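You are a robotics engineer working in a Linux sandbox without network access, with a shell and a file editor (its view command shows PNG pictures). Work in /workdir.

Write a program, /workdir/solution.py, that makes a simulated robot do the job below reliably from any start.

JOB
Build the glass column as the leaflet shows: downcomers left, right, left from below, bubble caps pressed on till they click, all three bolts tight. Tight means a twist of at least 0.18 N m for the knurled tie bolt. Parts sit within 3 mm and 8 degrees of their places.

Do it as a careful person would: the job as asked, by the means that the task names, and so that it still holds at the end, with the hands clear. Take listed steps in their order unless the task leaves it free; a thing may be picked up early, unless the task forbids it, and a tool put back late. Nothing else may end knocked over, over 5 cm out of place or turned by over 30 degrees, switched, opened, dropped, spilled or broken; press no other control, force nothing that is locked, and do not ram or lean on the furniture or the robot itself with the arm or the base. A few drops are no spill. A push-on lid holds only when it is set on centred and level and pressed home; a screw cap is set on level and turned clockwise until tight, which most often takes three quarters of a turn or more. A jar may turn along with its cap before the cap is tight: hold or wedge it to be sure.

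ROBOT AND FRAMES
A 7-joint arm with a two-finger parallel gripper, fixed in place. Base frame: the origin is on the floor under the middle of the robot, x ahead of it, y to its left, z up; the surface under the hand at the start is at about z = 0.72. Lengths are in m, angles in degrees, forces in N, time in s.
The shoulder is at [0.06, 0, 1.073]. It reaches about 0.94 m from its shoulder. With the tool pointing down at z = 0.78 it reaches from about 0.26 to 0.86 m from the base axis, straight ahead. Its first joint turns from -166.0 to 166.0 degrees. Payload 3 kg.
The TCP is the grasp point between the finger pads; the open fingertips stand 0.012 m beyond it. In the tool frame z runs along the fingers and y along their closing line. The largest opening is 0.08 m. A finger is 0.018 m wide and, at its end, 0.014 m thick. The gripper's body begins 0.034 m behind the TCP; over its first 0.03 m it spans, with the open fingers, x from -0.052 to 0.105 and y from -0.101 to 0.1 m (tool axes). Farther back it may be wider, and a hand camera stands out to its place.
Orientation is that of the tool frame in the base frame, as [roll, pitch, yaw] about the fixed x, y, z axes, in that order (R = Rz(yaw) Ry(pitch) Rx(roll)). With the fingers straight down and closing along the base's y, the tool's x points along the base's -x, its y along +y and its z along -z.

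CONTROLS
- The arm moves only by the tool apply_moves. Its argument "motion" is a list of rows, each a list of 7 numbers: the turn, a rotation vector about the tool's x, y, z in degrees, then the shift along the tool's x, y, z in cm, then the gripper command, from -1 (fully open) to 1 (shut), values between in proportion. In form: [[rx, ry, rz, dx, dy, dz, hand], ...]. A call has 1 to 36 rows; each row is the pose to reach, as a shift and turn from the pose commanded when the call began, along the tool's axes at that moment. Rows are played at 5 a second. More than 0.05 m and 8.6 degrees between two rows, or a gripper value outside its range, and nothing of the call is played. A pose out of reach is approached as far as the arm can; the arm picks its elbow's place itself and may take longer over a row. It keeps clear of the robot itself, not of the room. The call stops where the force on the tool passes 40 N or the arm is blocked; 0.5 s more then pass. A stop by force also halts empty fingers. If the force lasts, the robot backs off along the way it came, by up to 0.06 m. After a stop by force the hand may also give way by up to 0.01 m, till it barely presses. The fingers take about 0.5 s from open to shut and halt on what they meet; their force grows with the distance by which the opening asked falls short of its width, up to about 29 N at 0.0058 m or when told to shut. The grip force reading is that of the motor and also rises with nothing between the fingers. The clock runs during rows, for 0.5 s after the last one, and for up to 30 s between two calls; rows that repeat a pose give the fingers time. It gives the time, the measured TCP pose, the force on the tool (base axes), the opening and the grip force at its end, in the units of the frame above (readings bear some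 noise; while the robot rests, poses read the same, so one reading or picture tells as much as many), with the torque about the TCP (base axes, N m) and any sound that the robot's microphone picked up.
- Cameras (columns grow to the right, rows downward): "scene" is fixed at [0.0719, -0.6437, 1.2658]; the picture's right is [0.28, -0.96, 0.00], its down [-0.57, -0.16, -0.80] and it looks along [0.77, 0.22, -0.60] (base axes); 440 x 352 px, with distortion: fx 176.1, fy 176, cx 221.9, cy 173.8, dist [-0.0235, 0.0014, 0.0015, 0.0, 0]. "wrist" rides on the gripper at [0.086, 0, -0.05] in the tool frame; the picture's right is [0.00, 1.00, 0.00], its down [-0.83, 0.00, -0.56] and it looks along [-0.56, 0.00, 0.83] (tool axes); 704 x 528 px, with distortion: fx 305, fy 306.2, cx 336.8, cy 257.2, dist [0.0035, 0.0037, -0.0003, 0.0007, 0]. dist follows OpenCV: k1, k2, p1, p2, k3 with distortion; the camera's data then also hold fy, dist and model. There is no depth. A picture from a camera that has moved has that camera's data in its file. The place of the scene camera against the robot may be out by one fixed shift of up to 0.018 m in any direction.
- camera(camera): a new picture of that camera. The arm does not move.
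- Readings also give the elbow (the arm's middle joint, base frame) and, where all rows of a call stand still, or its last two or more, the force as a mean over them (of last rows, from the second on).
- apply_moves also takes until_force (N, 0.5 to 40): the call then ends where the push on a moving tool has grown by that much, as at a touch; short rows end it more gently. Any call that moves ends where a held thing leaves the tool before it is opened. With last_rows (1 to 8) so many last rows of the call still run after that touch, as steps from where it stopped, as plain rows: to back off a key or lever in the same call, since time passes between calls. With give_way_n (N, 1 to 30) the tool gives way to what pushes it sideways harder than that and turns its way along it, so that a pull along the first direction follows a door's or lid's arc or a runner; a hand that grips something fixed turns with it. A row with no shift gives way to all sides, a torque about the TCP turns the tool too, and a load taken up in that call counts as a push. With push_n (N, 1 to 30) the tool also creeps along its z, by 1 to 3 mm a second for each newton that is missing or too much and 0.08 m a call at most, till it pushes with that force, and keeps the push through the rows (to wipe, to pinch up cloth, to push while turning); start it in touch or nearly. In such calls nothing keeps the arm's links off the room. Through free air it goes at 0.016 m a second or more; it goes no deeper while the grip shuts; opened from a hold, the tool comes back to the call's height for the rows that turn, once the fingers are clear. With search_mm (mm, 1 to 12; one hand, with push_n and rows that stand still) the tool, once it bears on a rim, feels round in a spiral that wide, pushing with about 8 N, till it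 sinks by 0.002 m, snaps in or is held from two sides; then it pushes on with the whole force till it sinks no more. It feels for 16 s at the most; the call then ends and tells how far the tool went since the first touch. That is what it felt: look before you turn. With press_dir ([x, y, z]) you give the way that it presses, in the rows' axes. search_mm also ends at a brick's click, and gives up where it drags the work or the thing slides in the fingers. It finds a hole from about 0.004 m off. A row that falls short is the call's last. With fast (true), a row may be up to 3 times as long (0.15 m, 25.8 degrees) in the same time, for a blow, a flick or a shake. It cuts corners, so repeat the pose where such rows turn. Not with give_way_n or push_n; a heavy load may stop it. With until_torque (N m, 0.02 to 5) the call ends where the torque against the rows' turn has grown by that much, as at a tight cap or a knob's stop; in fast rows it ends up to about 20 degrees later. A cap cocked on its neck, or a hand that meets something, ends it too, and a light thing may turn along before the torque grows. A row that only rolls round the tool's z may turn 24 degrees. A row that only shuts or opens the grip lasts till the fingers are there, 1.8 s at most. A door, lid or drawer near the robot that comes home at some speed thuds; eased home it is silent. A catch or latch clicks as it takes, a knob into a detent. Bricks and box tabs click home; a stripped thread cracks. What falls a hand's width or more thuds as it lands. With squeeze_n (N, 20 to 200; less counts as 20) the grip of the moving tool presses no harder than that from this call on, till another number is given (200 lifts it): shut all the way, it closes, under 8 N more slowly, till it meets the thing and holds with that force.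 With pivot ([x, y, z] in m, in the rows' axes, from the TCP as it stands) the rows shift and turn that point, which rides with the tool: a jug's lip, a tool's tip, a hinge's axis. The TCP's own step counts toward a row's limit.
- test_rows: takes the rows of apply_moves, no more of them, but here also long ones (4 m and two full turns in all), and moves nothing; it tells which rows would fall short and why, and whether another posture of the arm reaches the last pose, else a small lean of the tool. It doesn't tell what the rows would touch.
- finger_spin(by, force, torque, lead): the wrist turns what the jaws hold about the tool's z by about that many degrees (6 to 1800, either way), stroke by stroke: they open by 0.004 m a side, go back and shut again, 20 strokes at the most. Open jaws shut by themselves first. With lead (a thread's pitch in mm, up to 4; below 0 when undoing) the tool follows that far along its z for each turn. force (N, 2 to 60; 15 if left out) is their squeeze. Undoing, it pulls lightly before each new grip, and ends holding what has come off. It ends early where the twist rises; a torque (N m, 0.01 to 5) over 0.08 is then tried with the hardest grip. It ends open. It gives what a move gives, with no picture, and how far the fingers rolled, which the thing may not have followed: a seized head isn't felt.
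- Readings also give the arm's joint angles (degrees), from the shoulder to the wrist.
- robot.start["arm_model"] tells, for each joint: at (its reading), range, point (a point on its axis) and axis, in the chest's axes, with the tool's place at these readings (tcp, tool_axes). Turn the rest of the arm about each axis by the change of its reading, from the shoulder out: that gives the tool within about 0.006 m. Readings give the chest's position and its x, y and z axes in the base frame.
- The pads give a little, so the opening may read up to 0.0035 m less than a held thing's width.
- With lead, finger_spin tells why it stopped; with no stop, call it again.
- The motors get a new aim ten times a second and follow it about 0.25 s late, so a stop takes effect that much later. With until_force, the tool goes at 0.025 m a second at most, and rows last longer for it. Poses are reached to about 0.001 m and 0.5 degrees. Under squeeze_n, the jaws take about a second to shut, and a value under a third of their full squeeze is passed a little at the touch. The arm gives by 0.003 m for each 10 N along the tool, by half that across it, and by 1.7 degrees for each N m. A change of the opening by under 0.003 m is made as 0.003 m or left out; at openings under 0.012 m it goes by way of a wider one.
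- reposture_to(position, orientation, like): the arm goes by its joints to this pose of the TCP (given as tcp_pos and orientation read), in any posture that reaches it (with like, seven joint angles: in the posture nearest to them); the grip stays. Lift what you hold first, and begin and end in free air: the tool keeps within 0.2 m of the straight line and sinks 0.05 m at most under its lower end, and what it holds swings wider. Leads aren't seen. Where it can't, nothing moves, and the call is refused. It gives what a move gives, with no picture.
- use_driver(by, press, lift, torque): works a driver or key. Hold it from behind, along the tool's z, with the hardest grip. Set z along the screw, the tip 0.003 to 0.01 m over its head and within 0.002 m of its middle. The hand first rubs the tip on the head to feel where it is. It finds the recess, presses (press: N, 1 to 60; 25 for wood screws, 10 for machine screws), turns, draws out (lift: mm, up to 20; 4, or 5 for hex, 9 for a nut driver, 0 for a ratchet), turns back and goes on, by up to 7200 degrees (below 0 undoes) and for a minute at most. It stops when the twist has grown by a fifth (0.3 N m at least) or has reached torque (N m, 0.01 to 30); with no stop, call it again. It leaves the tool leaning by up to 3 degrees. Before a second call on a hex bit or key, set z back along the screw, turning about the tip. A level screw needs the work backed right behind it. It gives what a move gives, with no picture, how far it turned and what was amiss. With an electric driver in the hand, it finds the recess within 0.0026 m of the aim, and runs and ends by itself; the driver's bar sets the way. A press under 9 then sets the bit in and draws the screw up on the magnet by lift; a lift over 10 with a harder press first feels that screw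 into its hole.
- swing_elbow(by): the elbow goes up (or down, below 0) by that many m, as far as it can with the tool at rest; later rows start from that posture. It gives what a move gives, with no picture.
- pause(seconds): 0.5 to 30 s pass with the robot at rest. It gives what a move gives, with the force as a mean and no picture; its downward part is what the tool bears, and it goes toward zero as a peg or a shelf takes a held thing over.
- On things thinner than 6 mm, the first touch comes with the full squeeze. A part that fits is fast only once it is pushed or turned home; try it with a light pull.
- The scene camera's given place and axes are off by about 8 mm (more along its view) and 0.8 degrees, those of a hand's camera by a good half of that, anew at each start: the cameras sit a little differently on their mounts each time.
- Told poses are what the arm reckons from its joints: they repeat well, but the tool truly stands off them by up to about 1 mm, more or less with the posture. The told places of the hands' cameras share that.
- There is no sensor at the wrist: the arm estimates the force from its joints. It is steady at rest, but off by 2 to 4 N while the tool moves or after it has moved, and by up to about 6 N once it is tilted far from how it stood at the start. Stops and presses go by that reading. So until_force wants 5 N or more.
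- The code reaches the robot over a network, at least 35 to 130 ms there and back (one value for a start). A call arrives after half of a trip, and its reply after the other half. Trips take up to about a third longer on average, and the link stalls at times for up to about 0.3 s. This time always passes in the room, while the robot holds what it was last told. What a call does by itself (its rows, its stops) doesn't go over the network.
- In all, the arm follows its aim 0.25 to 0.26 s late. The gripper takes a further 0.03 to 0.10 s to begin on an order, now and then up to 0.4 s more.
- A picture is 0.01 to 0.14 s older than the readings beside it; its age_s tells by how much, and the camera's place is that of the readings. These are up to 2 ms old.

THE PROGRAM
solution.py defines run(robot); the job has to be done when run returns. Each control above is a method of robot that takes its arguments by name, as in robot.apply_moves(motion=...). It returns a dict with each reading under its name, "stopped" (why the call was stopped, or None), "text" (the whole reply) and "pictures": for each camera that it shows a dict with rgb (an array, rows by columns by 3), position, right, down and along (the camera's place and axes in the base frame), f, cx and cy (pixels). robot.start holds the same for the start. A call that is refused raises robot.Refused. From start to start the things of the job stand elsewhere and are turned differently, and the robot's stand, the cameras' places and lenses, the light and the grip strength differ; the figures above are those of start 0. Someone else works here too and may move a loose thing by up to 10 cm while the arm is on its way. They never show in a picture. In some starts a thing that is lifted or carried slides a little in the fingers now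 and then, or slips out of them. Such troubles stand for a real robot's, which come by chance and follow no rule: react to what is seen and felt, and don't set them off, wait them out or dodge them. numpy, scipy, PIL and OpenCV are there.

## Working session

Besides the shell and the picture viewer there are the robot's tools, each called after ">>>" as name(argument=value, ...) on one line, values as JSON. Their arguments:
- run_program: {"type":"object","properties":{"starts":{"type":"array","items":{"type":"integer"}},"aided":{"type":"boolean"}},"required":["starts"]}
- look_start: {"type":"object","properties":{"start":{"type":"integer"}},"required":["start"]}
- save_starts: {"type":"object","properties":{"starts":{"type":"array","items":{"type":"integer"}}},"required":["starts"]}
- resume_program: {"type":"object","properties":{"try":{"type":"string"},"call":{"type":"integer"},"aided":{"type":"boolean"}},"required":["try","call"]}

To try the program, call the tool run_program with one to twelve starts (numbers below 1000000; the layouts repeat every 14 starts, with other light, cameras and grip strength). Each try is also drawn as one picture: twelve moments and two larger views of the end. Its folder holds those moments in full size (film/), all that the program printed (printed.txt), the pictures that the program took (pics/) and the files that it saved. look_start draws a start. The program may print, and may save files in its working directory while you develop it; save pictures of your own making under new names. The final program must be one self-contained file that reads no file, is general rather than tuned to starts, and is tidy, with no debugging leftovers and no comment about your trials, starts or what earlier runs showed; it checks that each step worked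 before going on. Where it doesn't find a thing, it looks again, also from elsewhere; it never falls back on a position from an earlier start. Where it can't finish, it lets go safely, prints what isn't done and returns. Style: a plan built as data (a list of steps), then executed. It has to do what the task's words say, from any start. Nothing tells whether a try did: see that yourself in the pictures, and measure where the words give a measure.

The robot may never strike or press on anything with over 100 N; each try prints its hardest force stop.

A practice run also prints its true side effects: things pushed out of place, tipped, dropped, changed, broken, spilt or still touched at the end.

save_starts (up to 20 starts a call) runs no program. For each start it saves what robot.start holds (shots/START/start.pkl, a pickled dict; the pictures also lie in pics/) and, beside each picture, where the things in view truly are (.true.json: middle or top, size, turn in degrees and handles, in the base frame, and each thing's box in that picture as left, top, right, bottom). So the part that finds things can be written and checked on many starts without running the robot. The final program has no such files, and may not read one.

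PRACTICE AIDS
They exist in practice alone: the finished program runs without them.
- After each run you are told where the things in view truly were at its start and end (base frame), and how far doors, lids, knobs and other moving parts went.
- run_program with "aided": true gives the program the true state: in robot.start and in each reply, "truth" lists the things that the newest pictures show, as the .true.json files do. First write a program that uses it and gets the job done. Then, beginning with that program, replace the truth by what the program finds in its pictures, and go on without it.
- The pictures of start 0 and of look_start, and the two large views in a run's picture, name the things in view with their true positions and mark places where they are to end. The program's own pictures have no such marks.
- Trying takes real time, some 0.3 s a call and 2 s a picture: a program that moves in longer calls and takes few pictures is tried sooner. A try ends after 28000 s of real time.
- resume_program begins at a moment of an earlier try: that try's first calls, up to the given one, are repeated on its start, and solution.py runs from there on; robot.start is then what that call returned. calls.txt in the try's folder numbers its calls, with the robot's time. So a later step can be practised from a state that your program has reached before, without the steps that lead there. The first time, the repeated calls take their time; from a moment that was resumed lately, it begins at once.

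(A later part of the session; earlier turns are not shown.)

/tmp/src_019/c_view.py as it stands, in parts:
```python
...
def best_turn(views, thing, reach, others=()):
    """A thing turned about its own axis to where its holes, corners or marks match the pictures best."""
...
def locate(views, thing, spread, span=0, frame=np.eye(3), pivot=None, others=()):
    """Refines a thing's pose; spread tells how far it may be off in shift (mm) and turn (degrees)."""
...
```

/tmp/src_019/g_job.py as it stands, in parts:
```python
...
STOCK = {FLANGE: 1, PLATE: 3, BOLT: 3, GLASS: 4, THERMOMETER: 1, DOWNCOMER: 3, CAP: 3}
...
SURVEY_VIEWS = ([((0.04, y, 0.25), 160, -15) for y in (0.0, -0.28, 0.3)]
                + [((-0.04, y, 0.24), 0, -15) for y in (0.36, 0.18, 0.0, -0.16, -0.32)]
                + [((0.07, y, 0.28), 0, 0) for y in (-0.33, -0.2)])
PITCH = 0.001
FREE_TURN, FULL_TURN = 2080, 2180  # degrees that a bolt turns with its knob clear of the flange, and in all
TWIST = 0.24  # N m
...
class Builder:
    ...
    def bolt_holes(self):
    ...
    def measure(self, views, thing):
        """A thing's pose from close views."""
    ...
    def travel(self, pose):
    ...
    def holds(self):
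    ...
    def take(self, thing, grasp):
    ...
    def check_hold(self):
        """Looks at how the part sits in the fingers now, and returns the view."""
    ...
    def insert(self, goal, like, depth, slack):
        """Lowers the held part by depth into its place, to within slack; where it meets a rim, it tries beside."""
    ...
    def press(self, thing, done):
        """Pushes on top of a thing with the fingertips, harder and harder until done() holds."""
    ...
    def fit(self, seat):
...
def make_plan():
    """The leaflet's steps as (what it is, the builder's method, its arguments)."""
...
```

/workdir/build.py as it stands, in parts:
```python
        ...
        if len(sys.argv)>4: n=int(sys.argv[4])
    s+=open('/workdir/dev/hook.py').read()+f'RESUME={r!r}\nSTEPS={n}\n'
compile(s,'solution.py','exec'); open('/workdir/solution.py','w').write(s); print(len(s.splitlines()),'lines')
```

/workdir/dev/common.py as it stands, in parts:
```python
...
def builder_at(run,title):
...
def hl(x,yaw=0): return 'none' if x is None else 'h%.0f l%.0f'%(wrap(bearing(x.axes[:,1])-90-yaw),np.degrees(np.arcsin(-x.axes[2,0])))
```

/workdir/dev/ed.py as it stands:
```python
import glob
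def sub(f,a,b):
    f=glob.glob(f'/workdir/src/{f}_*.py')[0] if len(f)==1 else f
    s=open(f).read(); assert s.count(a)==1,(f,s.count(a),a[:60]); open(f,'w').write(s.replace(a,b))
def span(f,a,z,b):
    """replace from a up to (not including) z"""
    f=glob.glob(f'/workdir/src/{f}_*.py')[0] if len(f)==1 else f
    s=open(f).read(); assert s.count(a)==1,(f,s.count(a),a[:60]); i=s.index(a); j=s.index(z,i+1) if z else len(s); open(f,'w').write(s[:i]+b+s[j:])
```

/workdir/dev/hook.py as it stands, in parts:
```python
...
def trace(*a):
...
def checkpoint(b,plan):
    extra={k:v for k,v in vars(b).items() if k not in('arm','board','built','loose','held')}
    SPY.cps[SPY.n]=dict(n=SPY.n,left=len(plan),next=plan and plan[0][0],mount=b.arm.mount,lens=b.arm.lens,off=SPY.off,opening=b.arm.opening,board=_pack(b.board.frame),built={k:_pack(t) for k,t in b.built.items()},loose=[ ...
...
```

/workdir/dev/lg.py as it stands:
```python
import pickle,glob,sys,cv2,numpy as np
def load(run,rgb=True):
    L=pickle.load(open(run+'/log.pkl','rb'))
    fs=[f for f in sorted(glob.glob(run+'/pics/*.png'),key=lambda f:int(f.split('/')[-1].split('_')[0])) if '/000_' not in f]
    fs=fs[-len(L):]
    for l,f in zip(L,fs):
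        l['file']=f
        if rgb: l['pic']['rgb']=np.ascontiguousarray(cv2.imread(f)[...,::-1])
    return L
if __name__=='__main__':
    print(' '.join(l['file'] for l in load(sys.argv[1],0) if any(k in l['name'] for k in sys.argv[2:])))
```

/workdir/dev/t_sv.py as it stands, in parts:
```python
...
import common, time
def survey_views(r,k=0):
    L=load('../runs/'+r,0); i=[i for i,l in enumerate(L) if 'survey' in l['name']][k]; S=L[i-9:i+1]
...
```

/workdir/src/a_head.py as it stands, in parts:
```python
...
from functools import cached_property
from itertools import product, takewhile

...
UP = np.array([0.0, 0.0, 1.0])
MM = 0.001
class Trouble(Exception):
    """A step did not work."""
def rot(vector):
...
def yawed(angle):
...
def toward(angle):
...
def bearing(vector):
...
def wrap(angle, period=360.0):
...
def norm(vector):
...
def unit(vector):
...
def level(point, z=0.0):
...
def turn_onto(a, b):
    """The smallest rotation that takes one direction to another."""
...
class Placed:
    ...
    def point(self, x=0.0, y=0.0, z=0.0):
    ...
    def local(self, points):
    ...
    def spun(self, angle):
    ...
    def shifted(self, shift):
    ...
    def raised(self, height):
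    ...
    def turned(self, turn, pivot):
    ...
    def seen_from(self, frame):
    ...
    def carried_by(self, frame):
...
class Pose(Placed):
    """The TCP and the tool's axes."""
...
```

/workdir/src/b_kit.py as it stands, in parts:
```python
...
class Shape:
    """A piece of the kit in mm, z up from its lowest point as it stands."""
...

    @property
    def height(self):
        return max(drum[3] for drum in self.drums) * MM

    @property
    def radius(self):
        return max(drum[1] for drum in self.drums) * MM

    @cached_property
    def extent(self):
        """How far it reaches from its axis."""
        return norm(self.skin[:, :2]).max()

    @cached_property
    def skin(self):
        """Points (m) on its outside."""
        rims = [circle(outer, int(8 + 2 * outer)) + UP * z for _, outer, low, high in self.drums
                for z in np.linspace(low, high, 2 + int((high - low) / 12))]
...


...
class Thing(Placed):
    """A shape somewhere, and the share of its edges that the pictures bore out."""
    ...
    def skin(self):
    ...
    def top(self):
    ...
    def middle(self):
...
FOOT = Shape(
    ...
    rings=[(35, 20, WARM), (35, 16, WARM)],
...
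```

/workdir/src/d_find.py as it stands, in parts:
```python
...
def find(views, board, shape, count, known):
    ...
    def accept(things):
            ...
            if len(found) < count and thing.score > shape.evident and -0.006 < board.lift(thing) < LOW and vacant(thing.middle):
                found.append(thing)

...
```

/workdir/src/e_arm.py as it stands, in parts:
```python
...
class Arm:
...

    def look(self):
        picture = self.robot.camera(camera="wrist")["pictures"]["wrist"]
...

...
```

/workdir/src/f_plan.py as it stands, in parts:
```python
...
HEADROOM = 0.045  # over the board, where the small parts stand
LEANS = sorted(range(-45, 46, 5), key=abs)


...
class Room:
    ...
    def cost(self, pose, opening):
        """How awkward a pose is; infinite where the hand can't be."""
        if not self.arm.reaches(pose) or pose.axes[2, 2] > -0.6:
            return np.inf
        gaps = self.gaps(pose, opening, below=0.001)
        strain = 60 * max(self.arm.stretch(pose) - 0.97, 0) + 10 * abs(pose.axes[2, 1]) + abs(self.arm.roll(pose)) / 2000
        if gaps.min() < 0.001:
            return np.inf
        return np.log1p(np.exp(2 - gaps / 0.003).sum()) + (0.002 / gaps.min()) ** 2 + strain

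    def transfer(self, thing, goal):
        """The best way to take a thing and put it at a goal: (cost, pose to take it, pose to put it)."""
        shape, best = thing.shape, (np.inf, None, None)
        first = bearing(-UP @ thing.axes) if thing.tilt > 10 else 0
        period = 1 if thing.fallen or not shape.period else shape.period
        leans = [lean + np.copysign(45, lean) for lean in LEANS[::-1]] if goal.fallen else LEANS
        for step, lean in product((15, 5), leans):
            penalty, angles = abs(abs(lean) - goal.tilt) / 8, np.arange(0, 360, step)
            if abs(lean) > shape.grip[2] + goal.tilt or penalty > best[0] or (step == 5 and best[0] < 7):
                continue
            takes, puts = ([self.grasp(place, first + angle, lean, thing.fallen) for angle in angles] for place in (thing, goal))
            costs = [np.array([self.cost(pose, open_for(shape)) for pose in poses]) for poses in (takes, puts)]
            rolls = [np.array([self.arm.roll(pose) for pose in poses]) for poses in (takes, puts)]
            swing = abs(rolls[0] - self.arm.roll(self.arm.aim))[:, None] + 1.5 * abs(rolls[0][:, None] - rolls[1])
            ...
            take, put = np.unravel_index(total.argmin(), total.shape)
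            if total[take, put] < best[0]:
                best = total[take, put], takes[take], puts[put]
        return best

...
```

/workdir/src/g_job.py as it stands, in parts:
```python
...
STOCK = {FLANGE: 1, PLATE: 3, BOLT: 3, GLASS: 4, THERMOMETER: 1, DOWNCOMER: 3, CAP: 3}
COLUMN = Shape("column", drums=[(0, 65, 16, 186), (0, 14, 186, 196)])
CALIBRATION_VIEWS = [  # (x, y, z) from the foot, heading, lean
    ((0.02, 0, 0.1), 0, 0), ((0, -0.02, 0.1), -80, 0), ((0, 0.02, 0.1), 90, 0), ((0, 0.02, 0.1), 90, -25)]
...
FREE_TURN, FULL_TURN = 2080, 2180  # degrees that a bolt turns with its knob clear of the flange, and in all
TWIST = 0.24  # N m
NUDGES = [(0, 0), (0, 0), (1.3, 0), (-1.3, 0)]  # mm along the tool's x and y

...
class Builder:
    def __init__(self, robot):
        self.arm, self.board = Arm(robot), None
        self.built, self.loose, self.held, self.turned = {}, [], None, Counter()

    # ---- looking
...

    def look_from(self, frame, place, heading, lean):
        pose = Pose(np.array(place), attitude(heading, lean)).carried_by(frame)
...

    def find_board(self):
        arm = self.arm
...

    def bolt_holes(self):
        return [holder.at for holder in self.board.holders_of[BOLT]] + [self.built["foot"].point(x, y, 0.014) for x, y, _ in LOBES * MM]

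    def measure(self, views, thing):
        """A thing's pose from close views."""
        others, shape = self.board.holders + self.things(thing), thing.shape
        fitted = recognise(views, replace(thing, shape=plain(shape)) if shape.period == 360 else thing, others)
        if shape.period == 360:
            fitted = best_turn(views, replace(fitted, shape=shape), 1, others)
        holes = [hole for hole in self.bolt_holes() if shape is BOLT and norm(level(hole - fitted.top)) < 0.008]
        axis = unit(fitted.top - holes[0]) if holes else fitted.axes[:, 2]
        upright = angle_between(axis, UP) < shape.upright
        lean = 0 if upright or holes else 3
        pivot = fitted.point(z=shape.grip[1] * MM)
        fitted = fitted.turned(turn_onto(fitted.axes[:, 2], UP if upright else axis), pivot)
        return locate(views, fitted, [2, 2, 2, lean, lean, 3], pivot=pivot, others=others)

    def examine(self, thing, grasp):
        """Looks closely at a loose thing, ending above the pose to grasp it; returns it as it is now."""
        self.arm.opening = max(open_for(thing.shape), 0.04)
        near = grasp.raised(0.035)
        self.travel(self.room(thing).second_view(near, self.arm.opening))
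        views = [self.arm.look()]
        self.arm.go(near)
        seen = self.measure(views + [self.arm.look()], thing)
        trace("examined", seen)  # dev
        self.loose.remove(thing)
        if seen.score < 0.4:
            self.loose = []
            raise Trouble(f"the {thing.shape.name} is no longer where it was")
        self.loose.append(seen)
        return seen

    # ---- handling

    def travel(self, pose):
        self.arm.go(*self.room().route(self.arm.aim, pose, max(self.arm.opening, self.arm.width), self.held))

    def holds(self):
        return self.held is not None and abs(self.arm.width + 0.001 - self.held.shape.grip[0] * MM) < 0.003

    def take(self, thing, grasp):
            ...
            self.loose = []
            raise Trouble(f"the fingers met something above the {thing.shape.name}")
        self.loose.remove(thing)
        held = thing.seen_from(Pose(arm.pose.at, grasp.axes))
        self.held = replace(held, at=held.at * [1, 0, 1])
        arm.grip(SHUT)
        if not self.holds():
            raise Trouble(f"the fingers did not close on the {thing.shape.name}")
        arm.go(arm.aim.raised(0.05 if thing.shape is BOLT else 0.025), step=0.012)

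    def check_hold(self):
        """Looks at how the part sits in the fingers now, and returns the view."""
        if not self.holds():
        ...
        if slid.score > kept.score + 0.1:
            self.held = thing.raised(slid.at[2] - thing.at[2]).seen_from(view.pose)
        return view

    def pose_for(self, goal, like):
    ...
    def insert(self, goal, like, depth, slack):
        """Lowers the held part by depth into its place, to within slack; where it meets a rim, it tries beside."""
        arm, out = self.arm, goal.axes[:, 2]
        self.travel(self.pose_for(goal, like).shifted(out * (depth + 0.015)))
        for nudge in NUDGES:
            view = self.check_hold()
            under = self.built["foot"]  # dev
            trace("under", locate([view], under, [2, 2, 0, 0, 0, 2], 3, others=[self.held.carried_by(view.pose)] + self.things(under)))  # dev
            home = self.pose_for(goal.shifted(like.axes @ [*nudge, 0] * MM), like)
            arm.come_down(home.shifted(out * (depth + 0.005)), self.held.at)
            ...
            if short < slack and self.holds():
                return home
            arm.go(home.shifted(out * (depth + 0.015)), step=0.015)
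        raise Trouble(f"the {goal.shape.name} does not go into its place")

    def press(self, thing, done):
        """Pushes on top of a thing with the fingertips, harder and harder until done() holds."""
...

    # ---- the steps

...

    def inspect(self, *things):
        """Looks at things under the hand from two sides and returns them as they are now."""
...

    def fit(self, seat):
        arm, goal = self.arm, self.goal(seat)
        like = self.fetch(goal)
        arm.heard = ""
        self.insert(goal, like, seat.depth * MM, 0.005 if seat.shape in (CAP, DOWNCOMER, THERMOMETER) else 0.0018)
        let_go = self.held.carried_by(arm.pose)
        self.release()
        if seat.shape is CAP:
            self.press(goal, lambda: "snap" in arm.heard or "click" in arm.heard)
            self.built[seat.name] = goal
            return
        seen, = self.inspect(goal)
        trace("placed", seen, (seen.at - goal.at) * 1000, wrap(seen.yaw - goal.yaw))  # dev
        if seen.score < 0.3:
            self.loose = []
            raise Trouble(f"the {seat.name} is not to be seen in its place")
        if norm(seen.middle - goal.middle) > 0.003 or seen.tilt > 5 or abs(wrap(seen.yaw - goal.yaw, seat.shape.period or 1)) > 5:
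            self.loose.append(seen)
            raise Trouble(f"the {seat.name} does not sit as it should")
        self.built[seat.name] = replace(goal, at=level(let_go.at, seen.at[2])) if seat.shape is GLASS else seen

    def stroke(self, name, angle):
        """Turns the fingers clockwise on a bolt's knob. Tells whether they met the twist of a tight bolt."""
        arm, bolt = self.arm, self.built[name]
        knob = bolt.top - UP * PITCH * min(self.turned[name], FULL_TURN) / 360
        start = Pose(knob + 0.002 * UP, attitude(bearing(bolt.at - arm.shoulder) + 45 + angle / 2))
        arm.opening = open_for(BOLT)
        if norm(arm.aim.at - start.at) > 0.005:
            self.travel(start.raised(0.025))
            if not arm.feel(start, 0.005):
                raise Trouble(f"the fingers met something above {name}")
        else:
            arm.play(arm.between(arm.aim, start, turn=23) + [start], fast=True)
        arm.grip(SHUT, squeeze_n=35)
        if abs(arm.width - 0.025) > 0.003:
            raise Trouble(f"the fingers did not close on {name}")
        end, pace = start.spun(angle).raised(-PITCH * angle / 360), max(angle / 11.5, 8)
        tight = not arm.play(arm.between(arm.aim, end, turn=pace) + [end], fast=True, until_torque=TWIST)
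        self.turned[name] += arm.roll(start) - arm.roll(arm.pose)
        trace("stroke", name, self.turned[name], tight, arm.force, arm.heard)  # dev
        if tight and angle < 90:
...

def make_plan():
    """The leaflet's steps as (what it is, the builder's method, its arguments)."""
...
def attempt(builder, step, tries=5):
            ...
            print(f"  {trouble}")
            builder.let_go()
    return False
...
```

```bash
cd /workdir/dev; python - <<'E'
from ed import *
sub('a','from itertools import product, takewhile','from itertools import chain, product, takewhile')
sub('b','''    @property
    def yaw(self):
        return bearing(self.axes[:, 0])
''','''    @property
    def yaw(self):
        return bearing(self.axes[:, 0])

    @property
    def handle(self):
        return self.point(z=self.shape.grip[1] * MM)

    def pointed(self, axis):
        """The thing swung about its handle until it points along an axis."""
        return self.turned(turn_onto(self.axes[:, 2], axis), self.handle)

    def resting_axis(self, doubt):
        """Its axis as it stands or lies, if it is within so many degrees of that."""
        lying = yawed(bearing(self.axes[:, 2])) @ rot([0, self.shape.lying, 0]) @ UP
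        return UP if self.tilt < doubt else lying if self.shape.lying == 90 and abs(self.tilt - 90) < 8 + doubt else None
''')
sub('b','''    def resting_axis(self, doubt):
        """Its axis as it stands or lies, if it is within so many degrees of that."""
        lying = yawed(bearing(self.axes[:, 2])) @ rot([0, self.shape.lying, 0]) @ UP
        return UP if self.tilt < doubt else lying if self.shape.lying == 90 and abs(self.tilt - 90) < 8 + doubt else None
''','''    def settled(self, doubt):
        """The thing upright, if its tilt is less than doubt, or flat on its side if it nearly is; otherwise None."""
        if self.tilt < doubt:
            return self.pointed(UP)
        return self.pointed(level(self.axes[:, 2])) if abs(self.tilt - 90) < 5 + doubt else None
''')
sub('d','                found.append(thing)','                found.append(thing.settled(max(shape.upright, 8)) or thing)')
# ---- plan
sub('f','LEANS = sorted(range(-45, 46, 5), key=abs)\n','')
sub('f','''pose.axes[2, 2] > -0.6:
            return np.inf
        gaps = self.gaps(pose, opening, below=0.001)
        strain = 60 * max(self.arm.stretch(pose) - 0.97, 0) + 10 * abs(pose.axes[2, 1]) + abs(self.arm.roll(pose)) / 2000
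        if gaps.min() < 0.001:
            return np.inf
''','''pose.axes[2, 2] > -0.45:
            return np.inf
        gaps = self.gaps(pose, opening, below=0.001)
        if gaps.min() < 0.001:
            return np.inf
        strain = (60 * max(self.arm.stretch(pose) - 0.97, 0) + 20 * max(pose.axes[2, 2] + 0.7, 0)
                  + 10 * abs(pose.axes[2, 1]) + abs(self.arm.roll(pose)) / 2000)
''')
span('f','    def transfer','            takes, puts','''    def transfer(self, thing, goal):
        """The tool's best poses to take a thing and to put it at a goal, or None."""
        shape, least, best = thing.shape, np.inf, None
        first = bearing(-UP @ thing.axes) if thing.tilt > 10 else 0
        period = 1 if thing.fallen or not shape.period else shape.period
        if goal.fallen:
            goal = goal.spun(bearing(-UP @ goal.axes) - first)
        most = 90 if thing.fallen else shape.grip[2]
        for step, lean in product((15, 5), sorted(range(-most, most + 1, 5), key=lambda lean: abs(abs(lean) - goal.tilt))):
            penalty, angles = abs(abs(lean) - goal.tilt) / 8, np.arange(0, 360, step)
            if penalty > least or (step == 5 and (least < 7 or thing.fallen)):
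                continue
''')
sub('f','''            if total[take, put] < best[0]:
                best = total[take, put], takes[take], puts[put]
        return best''','''            if total[take, put] < least:
                least, best = total[take, put], (takes[take], puts[put])
        self.least = least  # dev
        return best''')
# ---- job
sub('g','COLUMN = Shape("column", drums=[(0, 65, 16, 186), (0, 14, 186, 196)])\n','')
sub('g','TWIST = 0.24  # N m\n','TWIST = 0.26  # N m\nEARLY = 0.007  # a part that was picked up lying is let go this far above its seat\n')
sub('g','''        self.built, self.loose, self.held, self.turned = {}, [], None, Counter()
''','''        self.built, self.loose, self.turned = {}, [], Counter()
        self.held, self.taken_from = None, None  # the part in the tool's frame; where it was, and the tool's pose there
        self.surveys, self.in_doubt = 0, False
''')
span('g','    def look_from','    def find_board','''    def viewpoint(self, frame, place, heading, lean):
        pose = Pose(np.array(place), attitude(heading, lean)).carried_by(frame)
        while self.arm.stretch(pose) > 0.97:
            pose = pose.shifted(0.01 * unit(level(self.arm.shoulder - pose.at)))
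        return pose

    def look_from(self, *viewpoint):
        self.arm.go(self.viewpoint(*viewpoint))
        return self.arm.look()

''')
span('g','    def survey','    def bolt_holes','''    def follow_foot(self, views):
        """If the kit has been pushed, moves what is known of it along."""
        foot = self.built["foot"]
        seen = locate(views_of(views, foot.top, 5), foot, [5, 5, 0, 0, 0, 2], 25, others=self.things(foot))
        trace("foot", seen, (seen.at - foot.at) * 1000, seen.yaw - foot.yaw)  # dev
        if seen.score > FOOT.evident and norm(seen.at - foot.at) > 0.002:
            self.board = Board(self.board.frame.seen_from(foot).carried_by(seen))
            self.built = {name: thing.seen_from(foot).carried_by(seen) for name, thing in self.built.items()}

    def take_stock(self, views):
        """Lists the loose parts. Tells whether all are there."""
        built = [replace(thing, shape=plain(FOOT)) if thing.shape is FOOT else thing for thing in self.built.values()]
        self.loose = [thing for thing in self.loose if self.board.lift(thing) > LOW]
        for shape, count in STOCK.items():
            count -= sum(thing.shape is shape for thing in self.things())
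            if count:
                self.loose += find(views, self.board, shape, count, built + self.loose)
        trace("survey", len(self.loose), *self.loose)  # dev
        return len(self.things()) > sum(STOCK.values())

    def survey(self):
        """Looks the whole board over, and again from elsewhere if a part is missing."""
        views = []
        self.travel(self.viewpoint(self.board.frame, *SURVEY_VIEWS[0]))
        self.arm.opening = WIDE
        for _ in range(2):
            frame = self.board.frame.shifted(0.04 * min(self.surveys, 1) * toward(137 * self.surveys))
            self.surveys += 1
            views += [self.look_from(frame, *view) for view in SURVEY_VIEWS]
            self.follow_foot(views)
            if self.take_stock(views):
                break
        self.in_doubt = False

''')
span('g','    def measure','    # ---- handling','''    def measure(self, views, thing):
        """A thing's pose from close views."""
        others, shape = self.board.holders + self.things(thing), thing.shape
        guess = replace(thing, shape=plain(shape)) if shape.period == 360 else thing
        fitted = max(locate(views, guess, [2, 2, 2, 2, 2, 2], pivot=guess.handle, others=others), recognise(views, guess, others),
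                     key=lambda fitted: fitted.score)
        if shape.period == 360:
            fitted = best_turn(views, replace(fitted, shape=shape), 1, others)
        holes = [hole for hole in self.bolt_holes() if shape is BOLT and norm(level(hole - fitted.top)) < 0.008]
        settled = fitted.pointed(fitted.top - holes[0]) if holes else None
        settled = (settled or fitted).settled(shape.upright) or settled
        lean = 0 if settled else 3
        return locate(views, settled or fitted, [2, 2, 2, lean, lean, 3], pivot=fitted.handle, others=others)

    def examine(self, thing, grasp):
        """Looks closely at a loose thing, ending above the pose to grasp it; returns it as it is now."""
        self.arm.opening = max(open_for(thing.shape), 0.04)
        near = grasp.raised(0.035)
        self.travel(self.room(thing).second_view(near, self.arm.opening))
        views = [self.arm.look()]
        self.arm.go(near)
        seen = self.measure(views + [self.arm.look()], thing)
        trace("examined", seen)  # dev
        self.loose.remove(thing)
        if seen.score < 0.4:
            raise Trouble(f"the {thing.shape.name} is no longer where it was")
        self.loose.append(seen)
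        return seen

    def inspect(self, thing):
        """Looks at a thing under the hand from two sides and returns it as it is now."""
        self.arm.opening = max(self.arm.opening, 0.04)
        view = self.arm.look()
        self.arm.go(self.room().second_view(self.arm.aim, self.arm.opening))
        return self.measure([self.arm.look(), view], thing)

''')
sub('g','''            self.loose = []
            raise Trouble(f"the fingers met something above the {thing''','''            raise Trouble(f"the fingers met something above the {thing''')
sub('g','''        self.held = replace(held, at=held.at * [1, 0, 1])
''','''        self.held, self.taken_from = replace(held, at=held.at * [1, 0, 1]), (thing, grasp)
''')
sub('g','''        arm.go(arm.aim.raised(0.05 if thing.shape is BOLT else 0.025), step=0.012)
''','''        arm.go(arm.aim.raised(0.05 if thing.shape is BOLT else 0.025), step=0.012)
        self.check_hold()
''')
sub('g','''        """Looks at how the part sits in the fingers now, and returns the view."""''','''        """Looks at how the part sits in the fingers now."""''')
sub('g','''.seen_from(view.pose)
        return view
''','''.seen_from(view.pose)
''')
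sub('g','''        arm, out = self.arm, goal.axes[:, 2]
''','''        arm, out = self.arm, UP if goal.tilt > 10 else goal.axes[:, 2]
''')
span('g','            view = self.check_hold()','            home = self.pose_for','            self.check_hold()\n')
sub('g','''                return home
''','''                return
''')
span('g','    def press','    # ---- the steps','''    def press(self, cap):
        """Pushes on top of a cap with the fingertips, harder and harder until it has clicked."""
        arm = self.arm
        room, poses = self.room(), [Pose(cap.top + 0.012 * UP, attitude(angle)) for angle in range(0, 360, 15)]
        start = min(poses, key=lambda pose: room.cost(pose, SHUT) + abs(arm.roll(pose) - arm.roll(arm.aim)) / 500)
        arm.opening = SHUT
        self.travel(start.raised(0.018))
        arm.feel(start.raised(-0.001))
        trace("touched", (arm.pose.at - start.at) * 1000, arm.force, arm.heard)  # dev
        way = -UP - 0.2 * unit(level(start.at - arm.shoulder))  # the arm yields outward as it pushes
        for depth in np.arange(0.003, 0.011, 0.0015):
            if -0.002 < arm.pose.at[2] - start.at[2] < 0.005 and (depth < 0.007 or not arm.heard_click()):
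                arm.play(arm.between(arm.aim, start.shifted(way * depth), 0.0015))
                trace("pressed", (arm.pose.at - start.at) * 1000, arm.force, arm.heard)  # dev
        there = arm.pose.at[2] - start.at[2] > -0.002
        arm.go(start.raised(0.002), step=0.004)
        arm.go(start.raised(0.03))
        if not arm.heard_click():
            self.loose += [cap] * bool(there)
            raise Trouble("the cap has not clicked" if there else "the cap is not on its riser")

    def release(self):
        shape, self.held = self.held.shape, None
        self.arm.grip(open_for(shape))
        self.arm.go(self.arm.aim.raised(0.035), step=0.015)

    def set_down(self, place, like):
        self.insert(place, like, 0.045 if place.shape is BOLT else 0.016, 0.004)
        self.loose.append(self.held.carried_by(self.arm.pose))
        self.release()

    def way(self, thing, goal):
        """Where a thing goes next, and the tool's poses to take it and put it there; None if the hand can't get at it.

        A thing that lies awkwardly is first laid down in the open.
        """
        room, places = self.room(thing), [goal]
        if thing.fallen:
            goal = goal.raised(EARLY)
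            places = chain([goal], (place for place in room.free_places(thing) if room.transfer(place, goal)))
        for place in places:
            if poses := room.transfer(thing, place):
                trace("way", room.least, *poses)  # dev
                return place, *poses
        return None

    def fetch(self, goal):
        """Takes the handiest part for a goal. Returns where to let go of it, and the tool's pose there."""
        if self.in_doubt:
            self.survey()
        for _ in range(4):
            things = sorted((thing for thing in self.loose if thing.shape is goal.shape), key=lambda thing: norm(level(thing.at - goal.at)))
            if not things:
                raise Trouble(f"no {goal.shape.name} is to be seen")
            thing, way = next(((thing, way) for thing in things if (way := self.way(thing, goal))), (None, None))
            if not way:
                break
            thing = self.examine(thing, way[1])
            if way := self.way(thing, goal):
                place, grasp, like = way
                self.take(thing, grasp)
                if not place.fallen:
                    return place, like
                self.set_down(place, like)
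        raise Trouble(f"the hand can't get at the {goal.shape.name}")

    def recover(self):
        """Frees the hand after a trouble: a part that it still holds goes back where it was."""
        self.in_doubt = True
        for action in (lambda: self.holds() and self.set_down(*self.taken_from), lambda: self.held and self.release()):
            try:
                action()
            except (Trouble, self.arm.robot.Refused) as trouble:
                print(f"  {trouble}")

''')
span('g','''    def inspect(self, *things):''','def make_plan','''    def fit(self, seat):
        arm, goal = self.arm, self.goal(seat)
        place, like = self.fetch(goal)
        arm.heard, slack = "", 0.005 if seat.shape in (CAP, DOWNCOMER, THERMOMETER) else 0.0018
        try:
            self.insert(place, like, seat.depth * MM - norm(place.at - goal.at), slack)
        except Trouble as trouble:
            if self.holds():
                raise
            print(f"  {trouble}")
        let_go = self.held.carried_by(arm.pose)
        self.release()
        if seat.shape is CAP:
            self.press(goal)
            self.built[seat.name] = goal
            return
        astray = norm(let_go.at - goal.at) > 0.003
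        if astray:
            self.travel(Pose(goal.top + 0.04 * UP, attitude(self.built["foot"].yaw)))
        seen = self.inspect(goal)
        trace("placed", seen, (seen.at - goal.at) * 1000, wrap(seen.yaw - goal.yaw))  # dev
        if seen.score < 0.4:
            raise Trouble(f"the {seat.shape.name} is not to be seen in its place")
        if norm(seen.middle - goal.middle) > 0.003 or seen.tilt > 5 or abs(wrap(seen.yaw - goal.yaw, seat.shape.period or 1)) > 5:
            self.loose.append(seen)
            raise Trouble(f"the {seat.shape.name} does not sit as it should")
        self.built[seat.name] = replace(goal, at=level(let_go.at, seen.at[2])) if seat.shape is GLASS and not astray else seen

    def stroke(self, name, angle, pace):
        """Turns the fingers clockwise on a bolt's knob, by pace degrees a row. Tells whether they met the twist of a tight bolt."""
        arm, bolt = self.arm, self.built[name]
        knob = bolt.top - UP * PITCH * min(self.turned[name], FULL_TURN) / 360
        start = Pose(knob + 0.002 * UP, attitude(bearing(bolt.at - arm.shoulder) + 45 + angle / 2))
        arm.opening = open_for(BOLT)
        if norm(arm.aim.at - start.at) > 0.005:
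            self.travel(start.raised(0.025))
            if not arm.feel(start, 0.005):
                raise Trouble(f"the fingers met something above {name}")
        else:
            arm.play(arm.between(arm.aim, start, turn=23) + [start], fast=True)
        arm.grip(SHUT, squeeze_n=35)
        gripped, end = abs(arm.width - 0.025) < 0.003, start.spun(angle).raised(-PITCH * angle / 360)
        if gripped:
            arm.play(arm.between(arm.aim, end, turn=pace) + [end], fast=pace > 8, until_torque=TWIST)
        tight = "torque" in str(arm.stopped)
        self.turned[name] += arm.roll(start) - arm.roll(arm.pose)
        trace("stroke", name, self.turned[name], tight, arm.force, arm.heard)  # dev
        arm.grip(open_for(BOLT))
        if not gripped:
            raise Trouble(f"the fingers did not close on {name}")
        return tight

    def run_down(self, name):
        """Screws a bolt in until its knob is just clear of the flange."""
        for _ in range(16):
            if self.turned[name] < FREE_TURN - 20:
                angle = min(FREE_TURN - self.turned[name], 262)
                self.stroke(name, angle, max(float(angle) / 11.5, 8))
        self.arm.go(self.arm.aim.raised(0.035))
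        bolt, sunk = self.built[name], PITCH * self.turned[name] / 360
        seen = self.inspect(bolt.raised(-sunk))
        trace("run down", seen, (seen.top - bolt.raised(-sunk).top) * 1000)  # dev
        if bolt.top[2] - seen.top[2] < sunk - 0.002:
            self.turned[name] = (bolt.top[2] - seen.top[2] + 0.001) / PITCH * 360
            raise Trouble(f"{name} has not gone down as far as it was turned")

    def tighten(self, names):
        """Tightens the bolts in turn, a little at a time so that the flange stays level, until each has stayed tight."""
        stops = Counter()
        for _ in range(20):
            stops.update(name for name in names if self.stroke(name, 45, 6))
            self.arm.look()  # dev
            trace("round", *[self.built[name] for name in names], self.built["flange"])  # dev
            if all(stops[name] >= 3 for name in names):
                break
        else:
            raise Trouble("the bolts do not get tight")
        flange = self.built["flange"]
        self.travel(replace(self.arm.aim, at=flange.top + 0.035 * UP))
        self.built["flange"] = self.inspect(flange)
        trace("flange", self.built["flange"])  # dev


''')
sub('g','builder.let_go()','builder.recover()')
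sub('e','''    def look(self):''','''    def heard_click(self):
        return "snap" in self.heard or "click" in self.heard

    def look(self):''')
sub('/workdir/dev/hook.py',"'loose','held')}","'loose','held','taken_from')}")
E
cd ..; python build.py dev; cat dev/t_plan.py
```

```text
1358 lines
from common import *
from layouts import truth_of
import time
class R: pass
def fmt(x): return 'none' if x is None else 'h%.0f l%.0f'%(wrap(bearing(x.axes[:,1])-90-yaw),np.degrees(np.arcsin(-x.axes[2,0])))
for s in map(int,sys.argv[1:]):
    r=R(); r.start=pickle.load(open(f'../shots/{s}/start.pkl','rb')); b=Builder(r); O,yaw=kit_of(s); t0=time.time()
    f=find_foot(View(r.start['pictures']['wrist'],LENS,np.zeros(6),b.arm.pose,.08))
    out=['foot %s %.0f s%.2f'%((f.at-O)*1000//1,wrap(f.yaw-yaw),f.score) if f else 'NOFOOT']
    foot=Thing(FOOT,O,yawed(yaw)); b.board=Board(foot); b.built={'foot':foot}
    for t in truth_of(s):
        for sh in (GLASS,CAP,DOWNCOMER,THERMOMETER,PLATE):
            if sh.name in t['name']:
                ax=yawed(t['yaw']-147*(sh is THERMOMETER))
                if t['tilt']>10: ax=yawed(yaw+(90 if sh is GLASS else 180))@rot([0,t['tilt'],0])
                b.loose.append(Thing(sh,np.array(t['centre'])-ax[:,2]*sh.height/2,ax))
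    b.loose+=[Thing(BOLT,h.at) for h in b.board.holders_of[BOLT]]+[Thing(FLANGE,foot.point(-.005,-.345,.007),foot.axes)]
    for _,m,a in make_plan():
        if m is not Builder.fit: continue
        goal=b.goal(a[0]); ways=[(t,*b.room(t).transfer(t,goal)) for t in b.loose if t.shape is goal.shape]
        t,c,g,l=min(ways,key=lambda w:(w[2] is None,norm(level(w[0].at-goal.at))))
        if c>(4.5 if t.shape is CAP else 2.2): out.append('%s %.1f %s>%s'%(a[0].name[:2],c,fmt(g),fmt(l).split()[0])+(' PULL '+fmt(b.room(t).pull(t)[0]) if g is None and t.shape is GLASS else ''))
        b.loose.remove(t); b.built[a[0].name]=goal; b.arm.aim=l or b.arm.aim
    print(s,' | '.join(out).replace(' l0','').replace(' l-0',''),'%.0fs'%(time.time()-t0),flush=True)
```

```bash
cd /workdir/dev; sed -i 's/^def trace.*$/&/' hook.py; cat >> common.py <<'E'
def trace(*a): pass
E
cat > t_mc.py <<'E'
from common import *
import time
run,step,name,lying,R,N=sys.argv[1:7]; sh=globals()[name]; rng=np.random.default_rng(1); out=[]; t0=time.time()
b=builder_at(run,step); seat=[a[0] for t,m,a in make_plan() if t==step][0]; goal=b.goal(seat); L=list(b.loose)
for k in range(int(N)):
    own=[t for t in L if t.shape is sh]; t=own[rng.integers(len(own))]; b.loose=[x for x in L if x is not t]; room=b.room(); tree=cKDTree(room.tops[:,:2])
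    while True:
        n=Thing(sh,t.at+toward(rng.uniform(0,360))*rng.uniform(.015,float(R)),yawed(rng.uniform(0,360))@rot([0,sh.lying*int(lying),0])); n=n.raised(-b.board.lift(n))
        u=b.board.frame.local(n.skin)
        if tree.query(n.skin[:,:2])[0].min()>.004 and tree.query(n.middle[:2])[0]>sh.radius and not((u[:,0]>-.07)&(u[:,0]<.08)&(abs(u[:,1])<.085)).any() and norm(level(n.at-b.arm.shoulder))<.885 and all(norm(level(n.middle-x.middle))>x.shape.extent for x in b.loose) and not (u[:,0].max()>.2 and u[:,1].max()>.08): break
    b.loose.append(n); w=b.way(n,goal); u=b.board.frame.local(n.middle)*1000
    out.append('NONE(%d,%d)'%(u[0],u[1]) if not w else ('relay ' if w[0].fallen else '')+hl(w[1]).split()[1]+('>'+hl(w[2],b.board.frame.yaw) if int(lying) else ''))
print(step,' '.join(out),'%.0fs'%(time.time()-t0))
E
(python t_mc.py 019_start30 'fit downcomer 1' DOWNCOMER 1 .05 14; python t_mc.py 019_start30 'fit cap 1' CAP 1 .05 10; python t_mc.py 019_start30 'fit cap 1' CAP 0 .1 40) > /tmp/a.txt & (python t_mc.py 019_start38 'fit downcomer 3' DOWNCOMER 1 .05 14; python t_mc.py 019_start38 'fit glass 1' GLASS 0 .1 40;  python t_mc.py 019_start38 'fit the thermometer' THERMOMETER 0 .1 30) > /tmp/b.txt; wait; cat /tmp/a.txt /tmp/b.txt
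```

```text
fit downcomer 1 NONE(-11,-188) NONE(-68,-199) NONE(-74,-229) relay l-0>h135 l-0 relay l-5>h-45 l-5 NONE(-18,-251) NONE(-30,-231) l30>h60 l-60 NONE(-15,-278) NONE(-20,-199) NONE(-12,-163) NONE(-50,-234) relay l-5>h-45 l-5 NONE(-69,-256) 274s
fit cap 1 relay l-0>h-45 l-0 relay l-0>h-45 l-0 NONE(9,-232) l-30>h90 l60 relay l0>h-45 l-0 relay l20>h135 l20 relay l-10>h-45 l-10 relay l10>h135 l10 relay l-0>h-45 l-0 NONE(37,-150) 102s
fit cap 1 l-0 l-0 l-0 l-0 l-0 l-0 l5 l-0 l-0 l-0 l-0 l-0 NONE(84,-230) l-0 NONE(102,-160) l-0 l-0 l-0 l-0 l25 l-0 l-0 l-0 l-0 l-0 l-0 l-0 l15 l-0 l-0 NONE(82,-253) l-0 l-0 l-0 l-0 l5 l-0 l-0 l-0 l-0 48s
fit downcomer 3 NONE(-84,-251) l-45>h90 l45 relay l-0>h90 l-0 NONE(-36,-231) NONE(-22,-275) relay l-0>h90 l-0 l30>h60 l-60 relay l-0>h90 l-0 NONE(-57,-288) relay l-0>h90 l-0 relay l-0>h90 l-0 l-35>h-45 l55 relay l-0>h90 l-0 relay l-0>h90 l-0 153s
fit glass 1 l-0 l-10 l-0 l-0 l-0 l-0 l-0 l15 l-0 l-0 l-20 l-0 l-0 l-0 l-30 l-0 l-0 l25 l-0 l-15 l-0 l-0 l-0 l25 l-0 l-0 l30 l-0 l-40 l-0 l-0 l15 l-0 l-0 l-0 l-0 l-0 l5 l-0 l-0 7s
fit the thermometer l5 l-5 l-0 l-5 l-0 l-0 NONE(240,36) l-0 l-10 l5 l15 l5 l-0 l25 l-5 l-0 l20 l15 l5 l5 l10 l-0 l5 l-10 l-0 l-0 NONE(245,39) l-10 l-10 l-10 13s
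```

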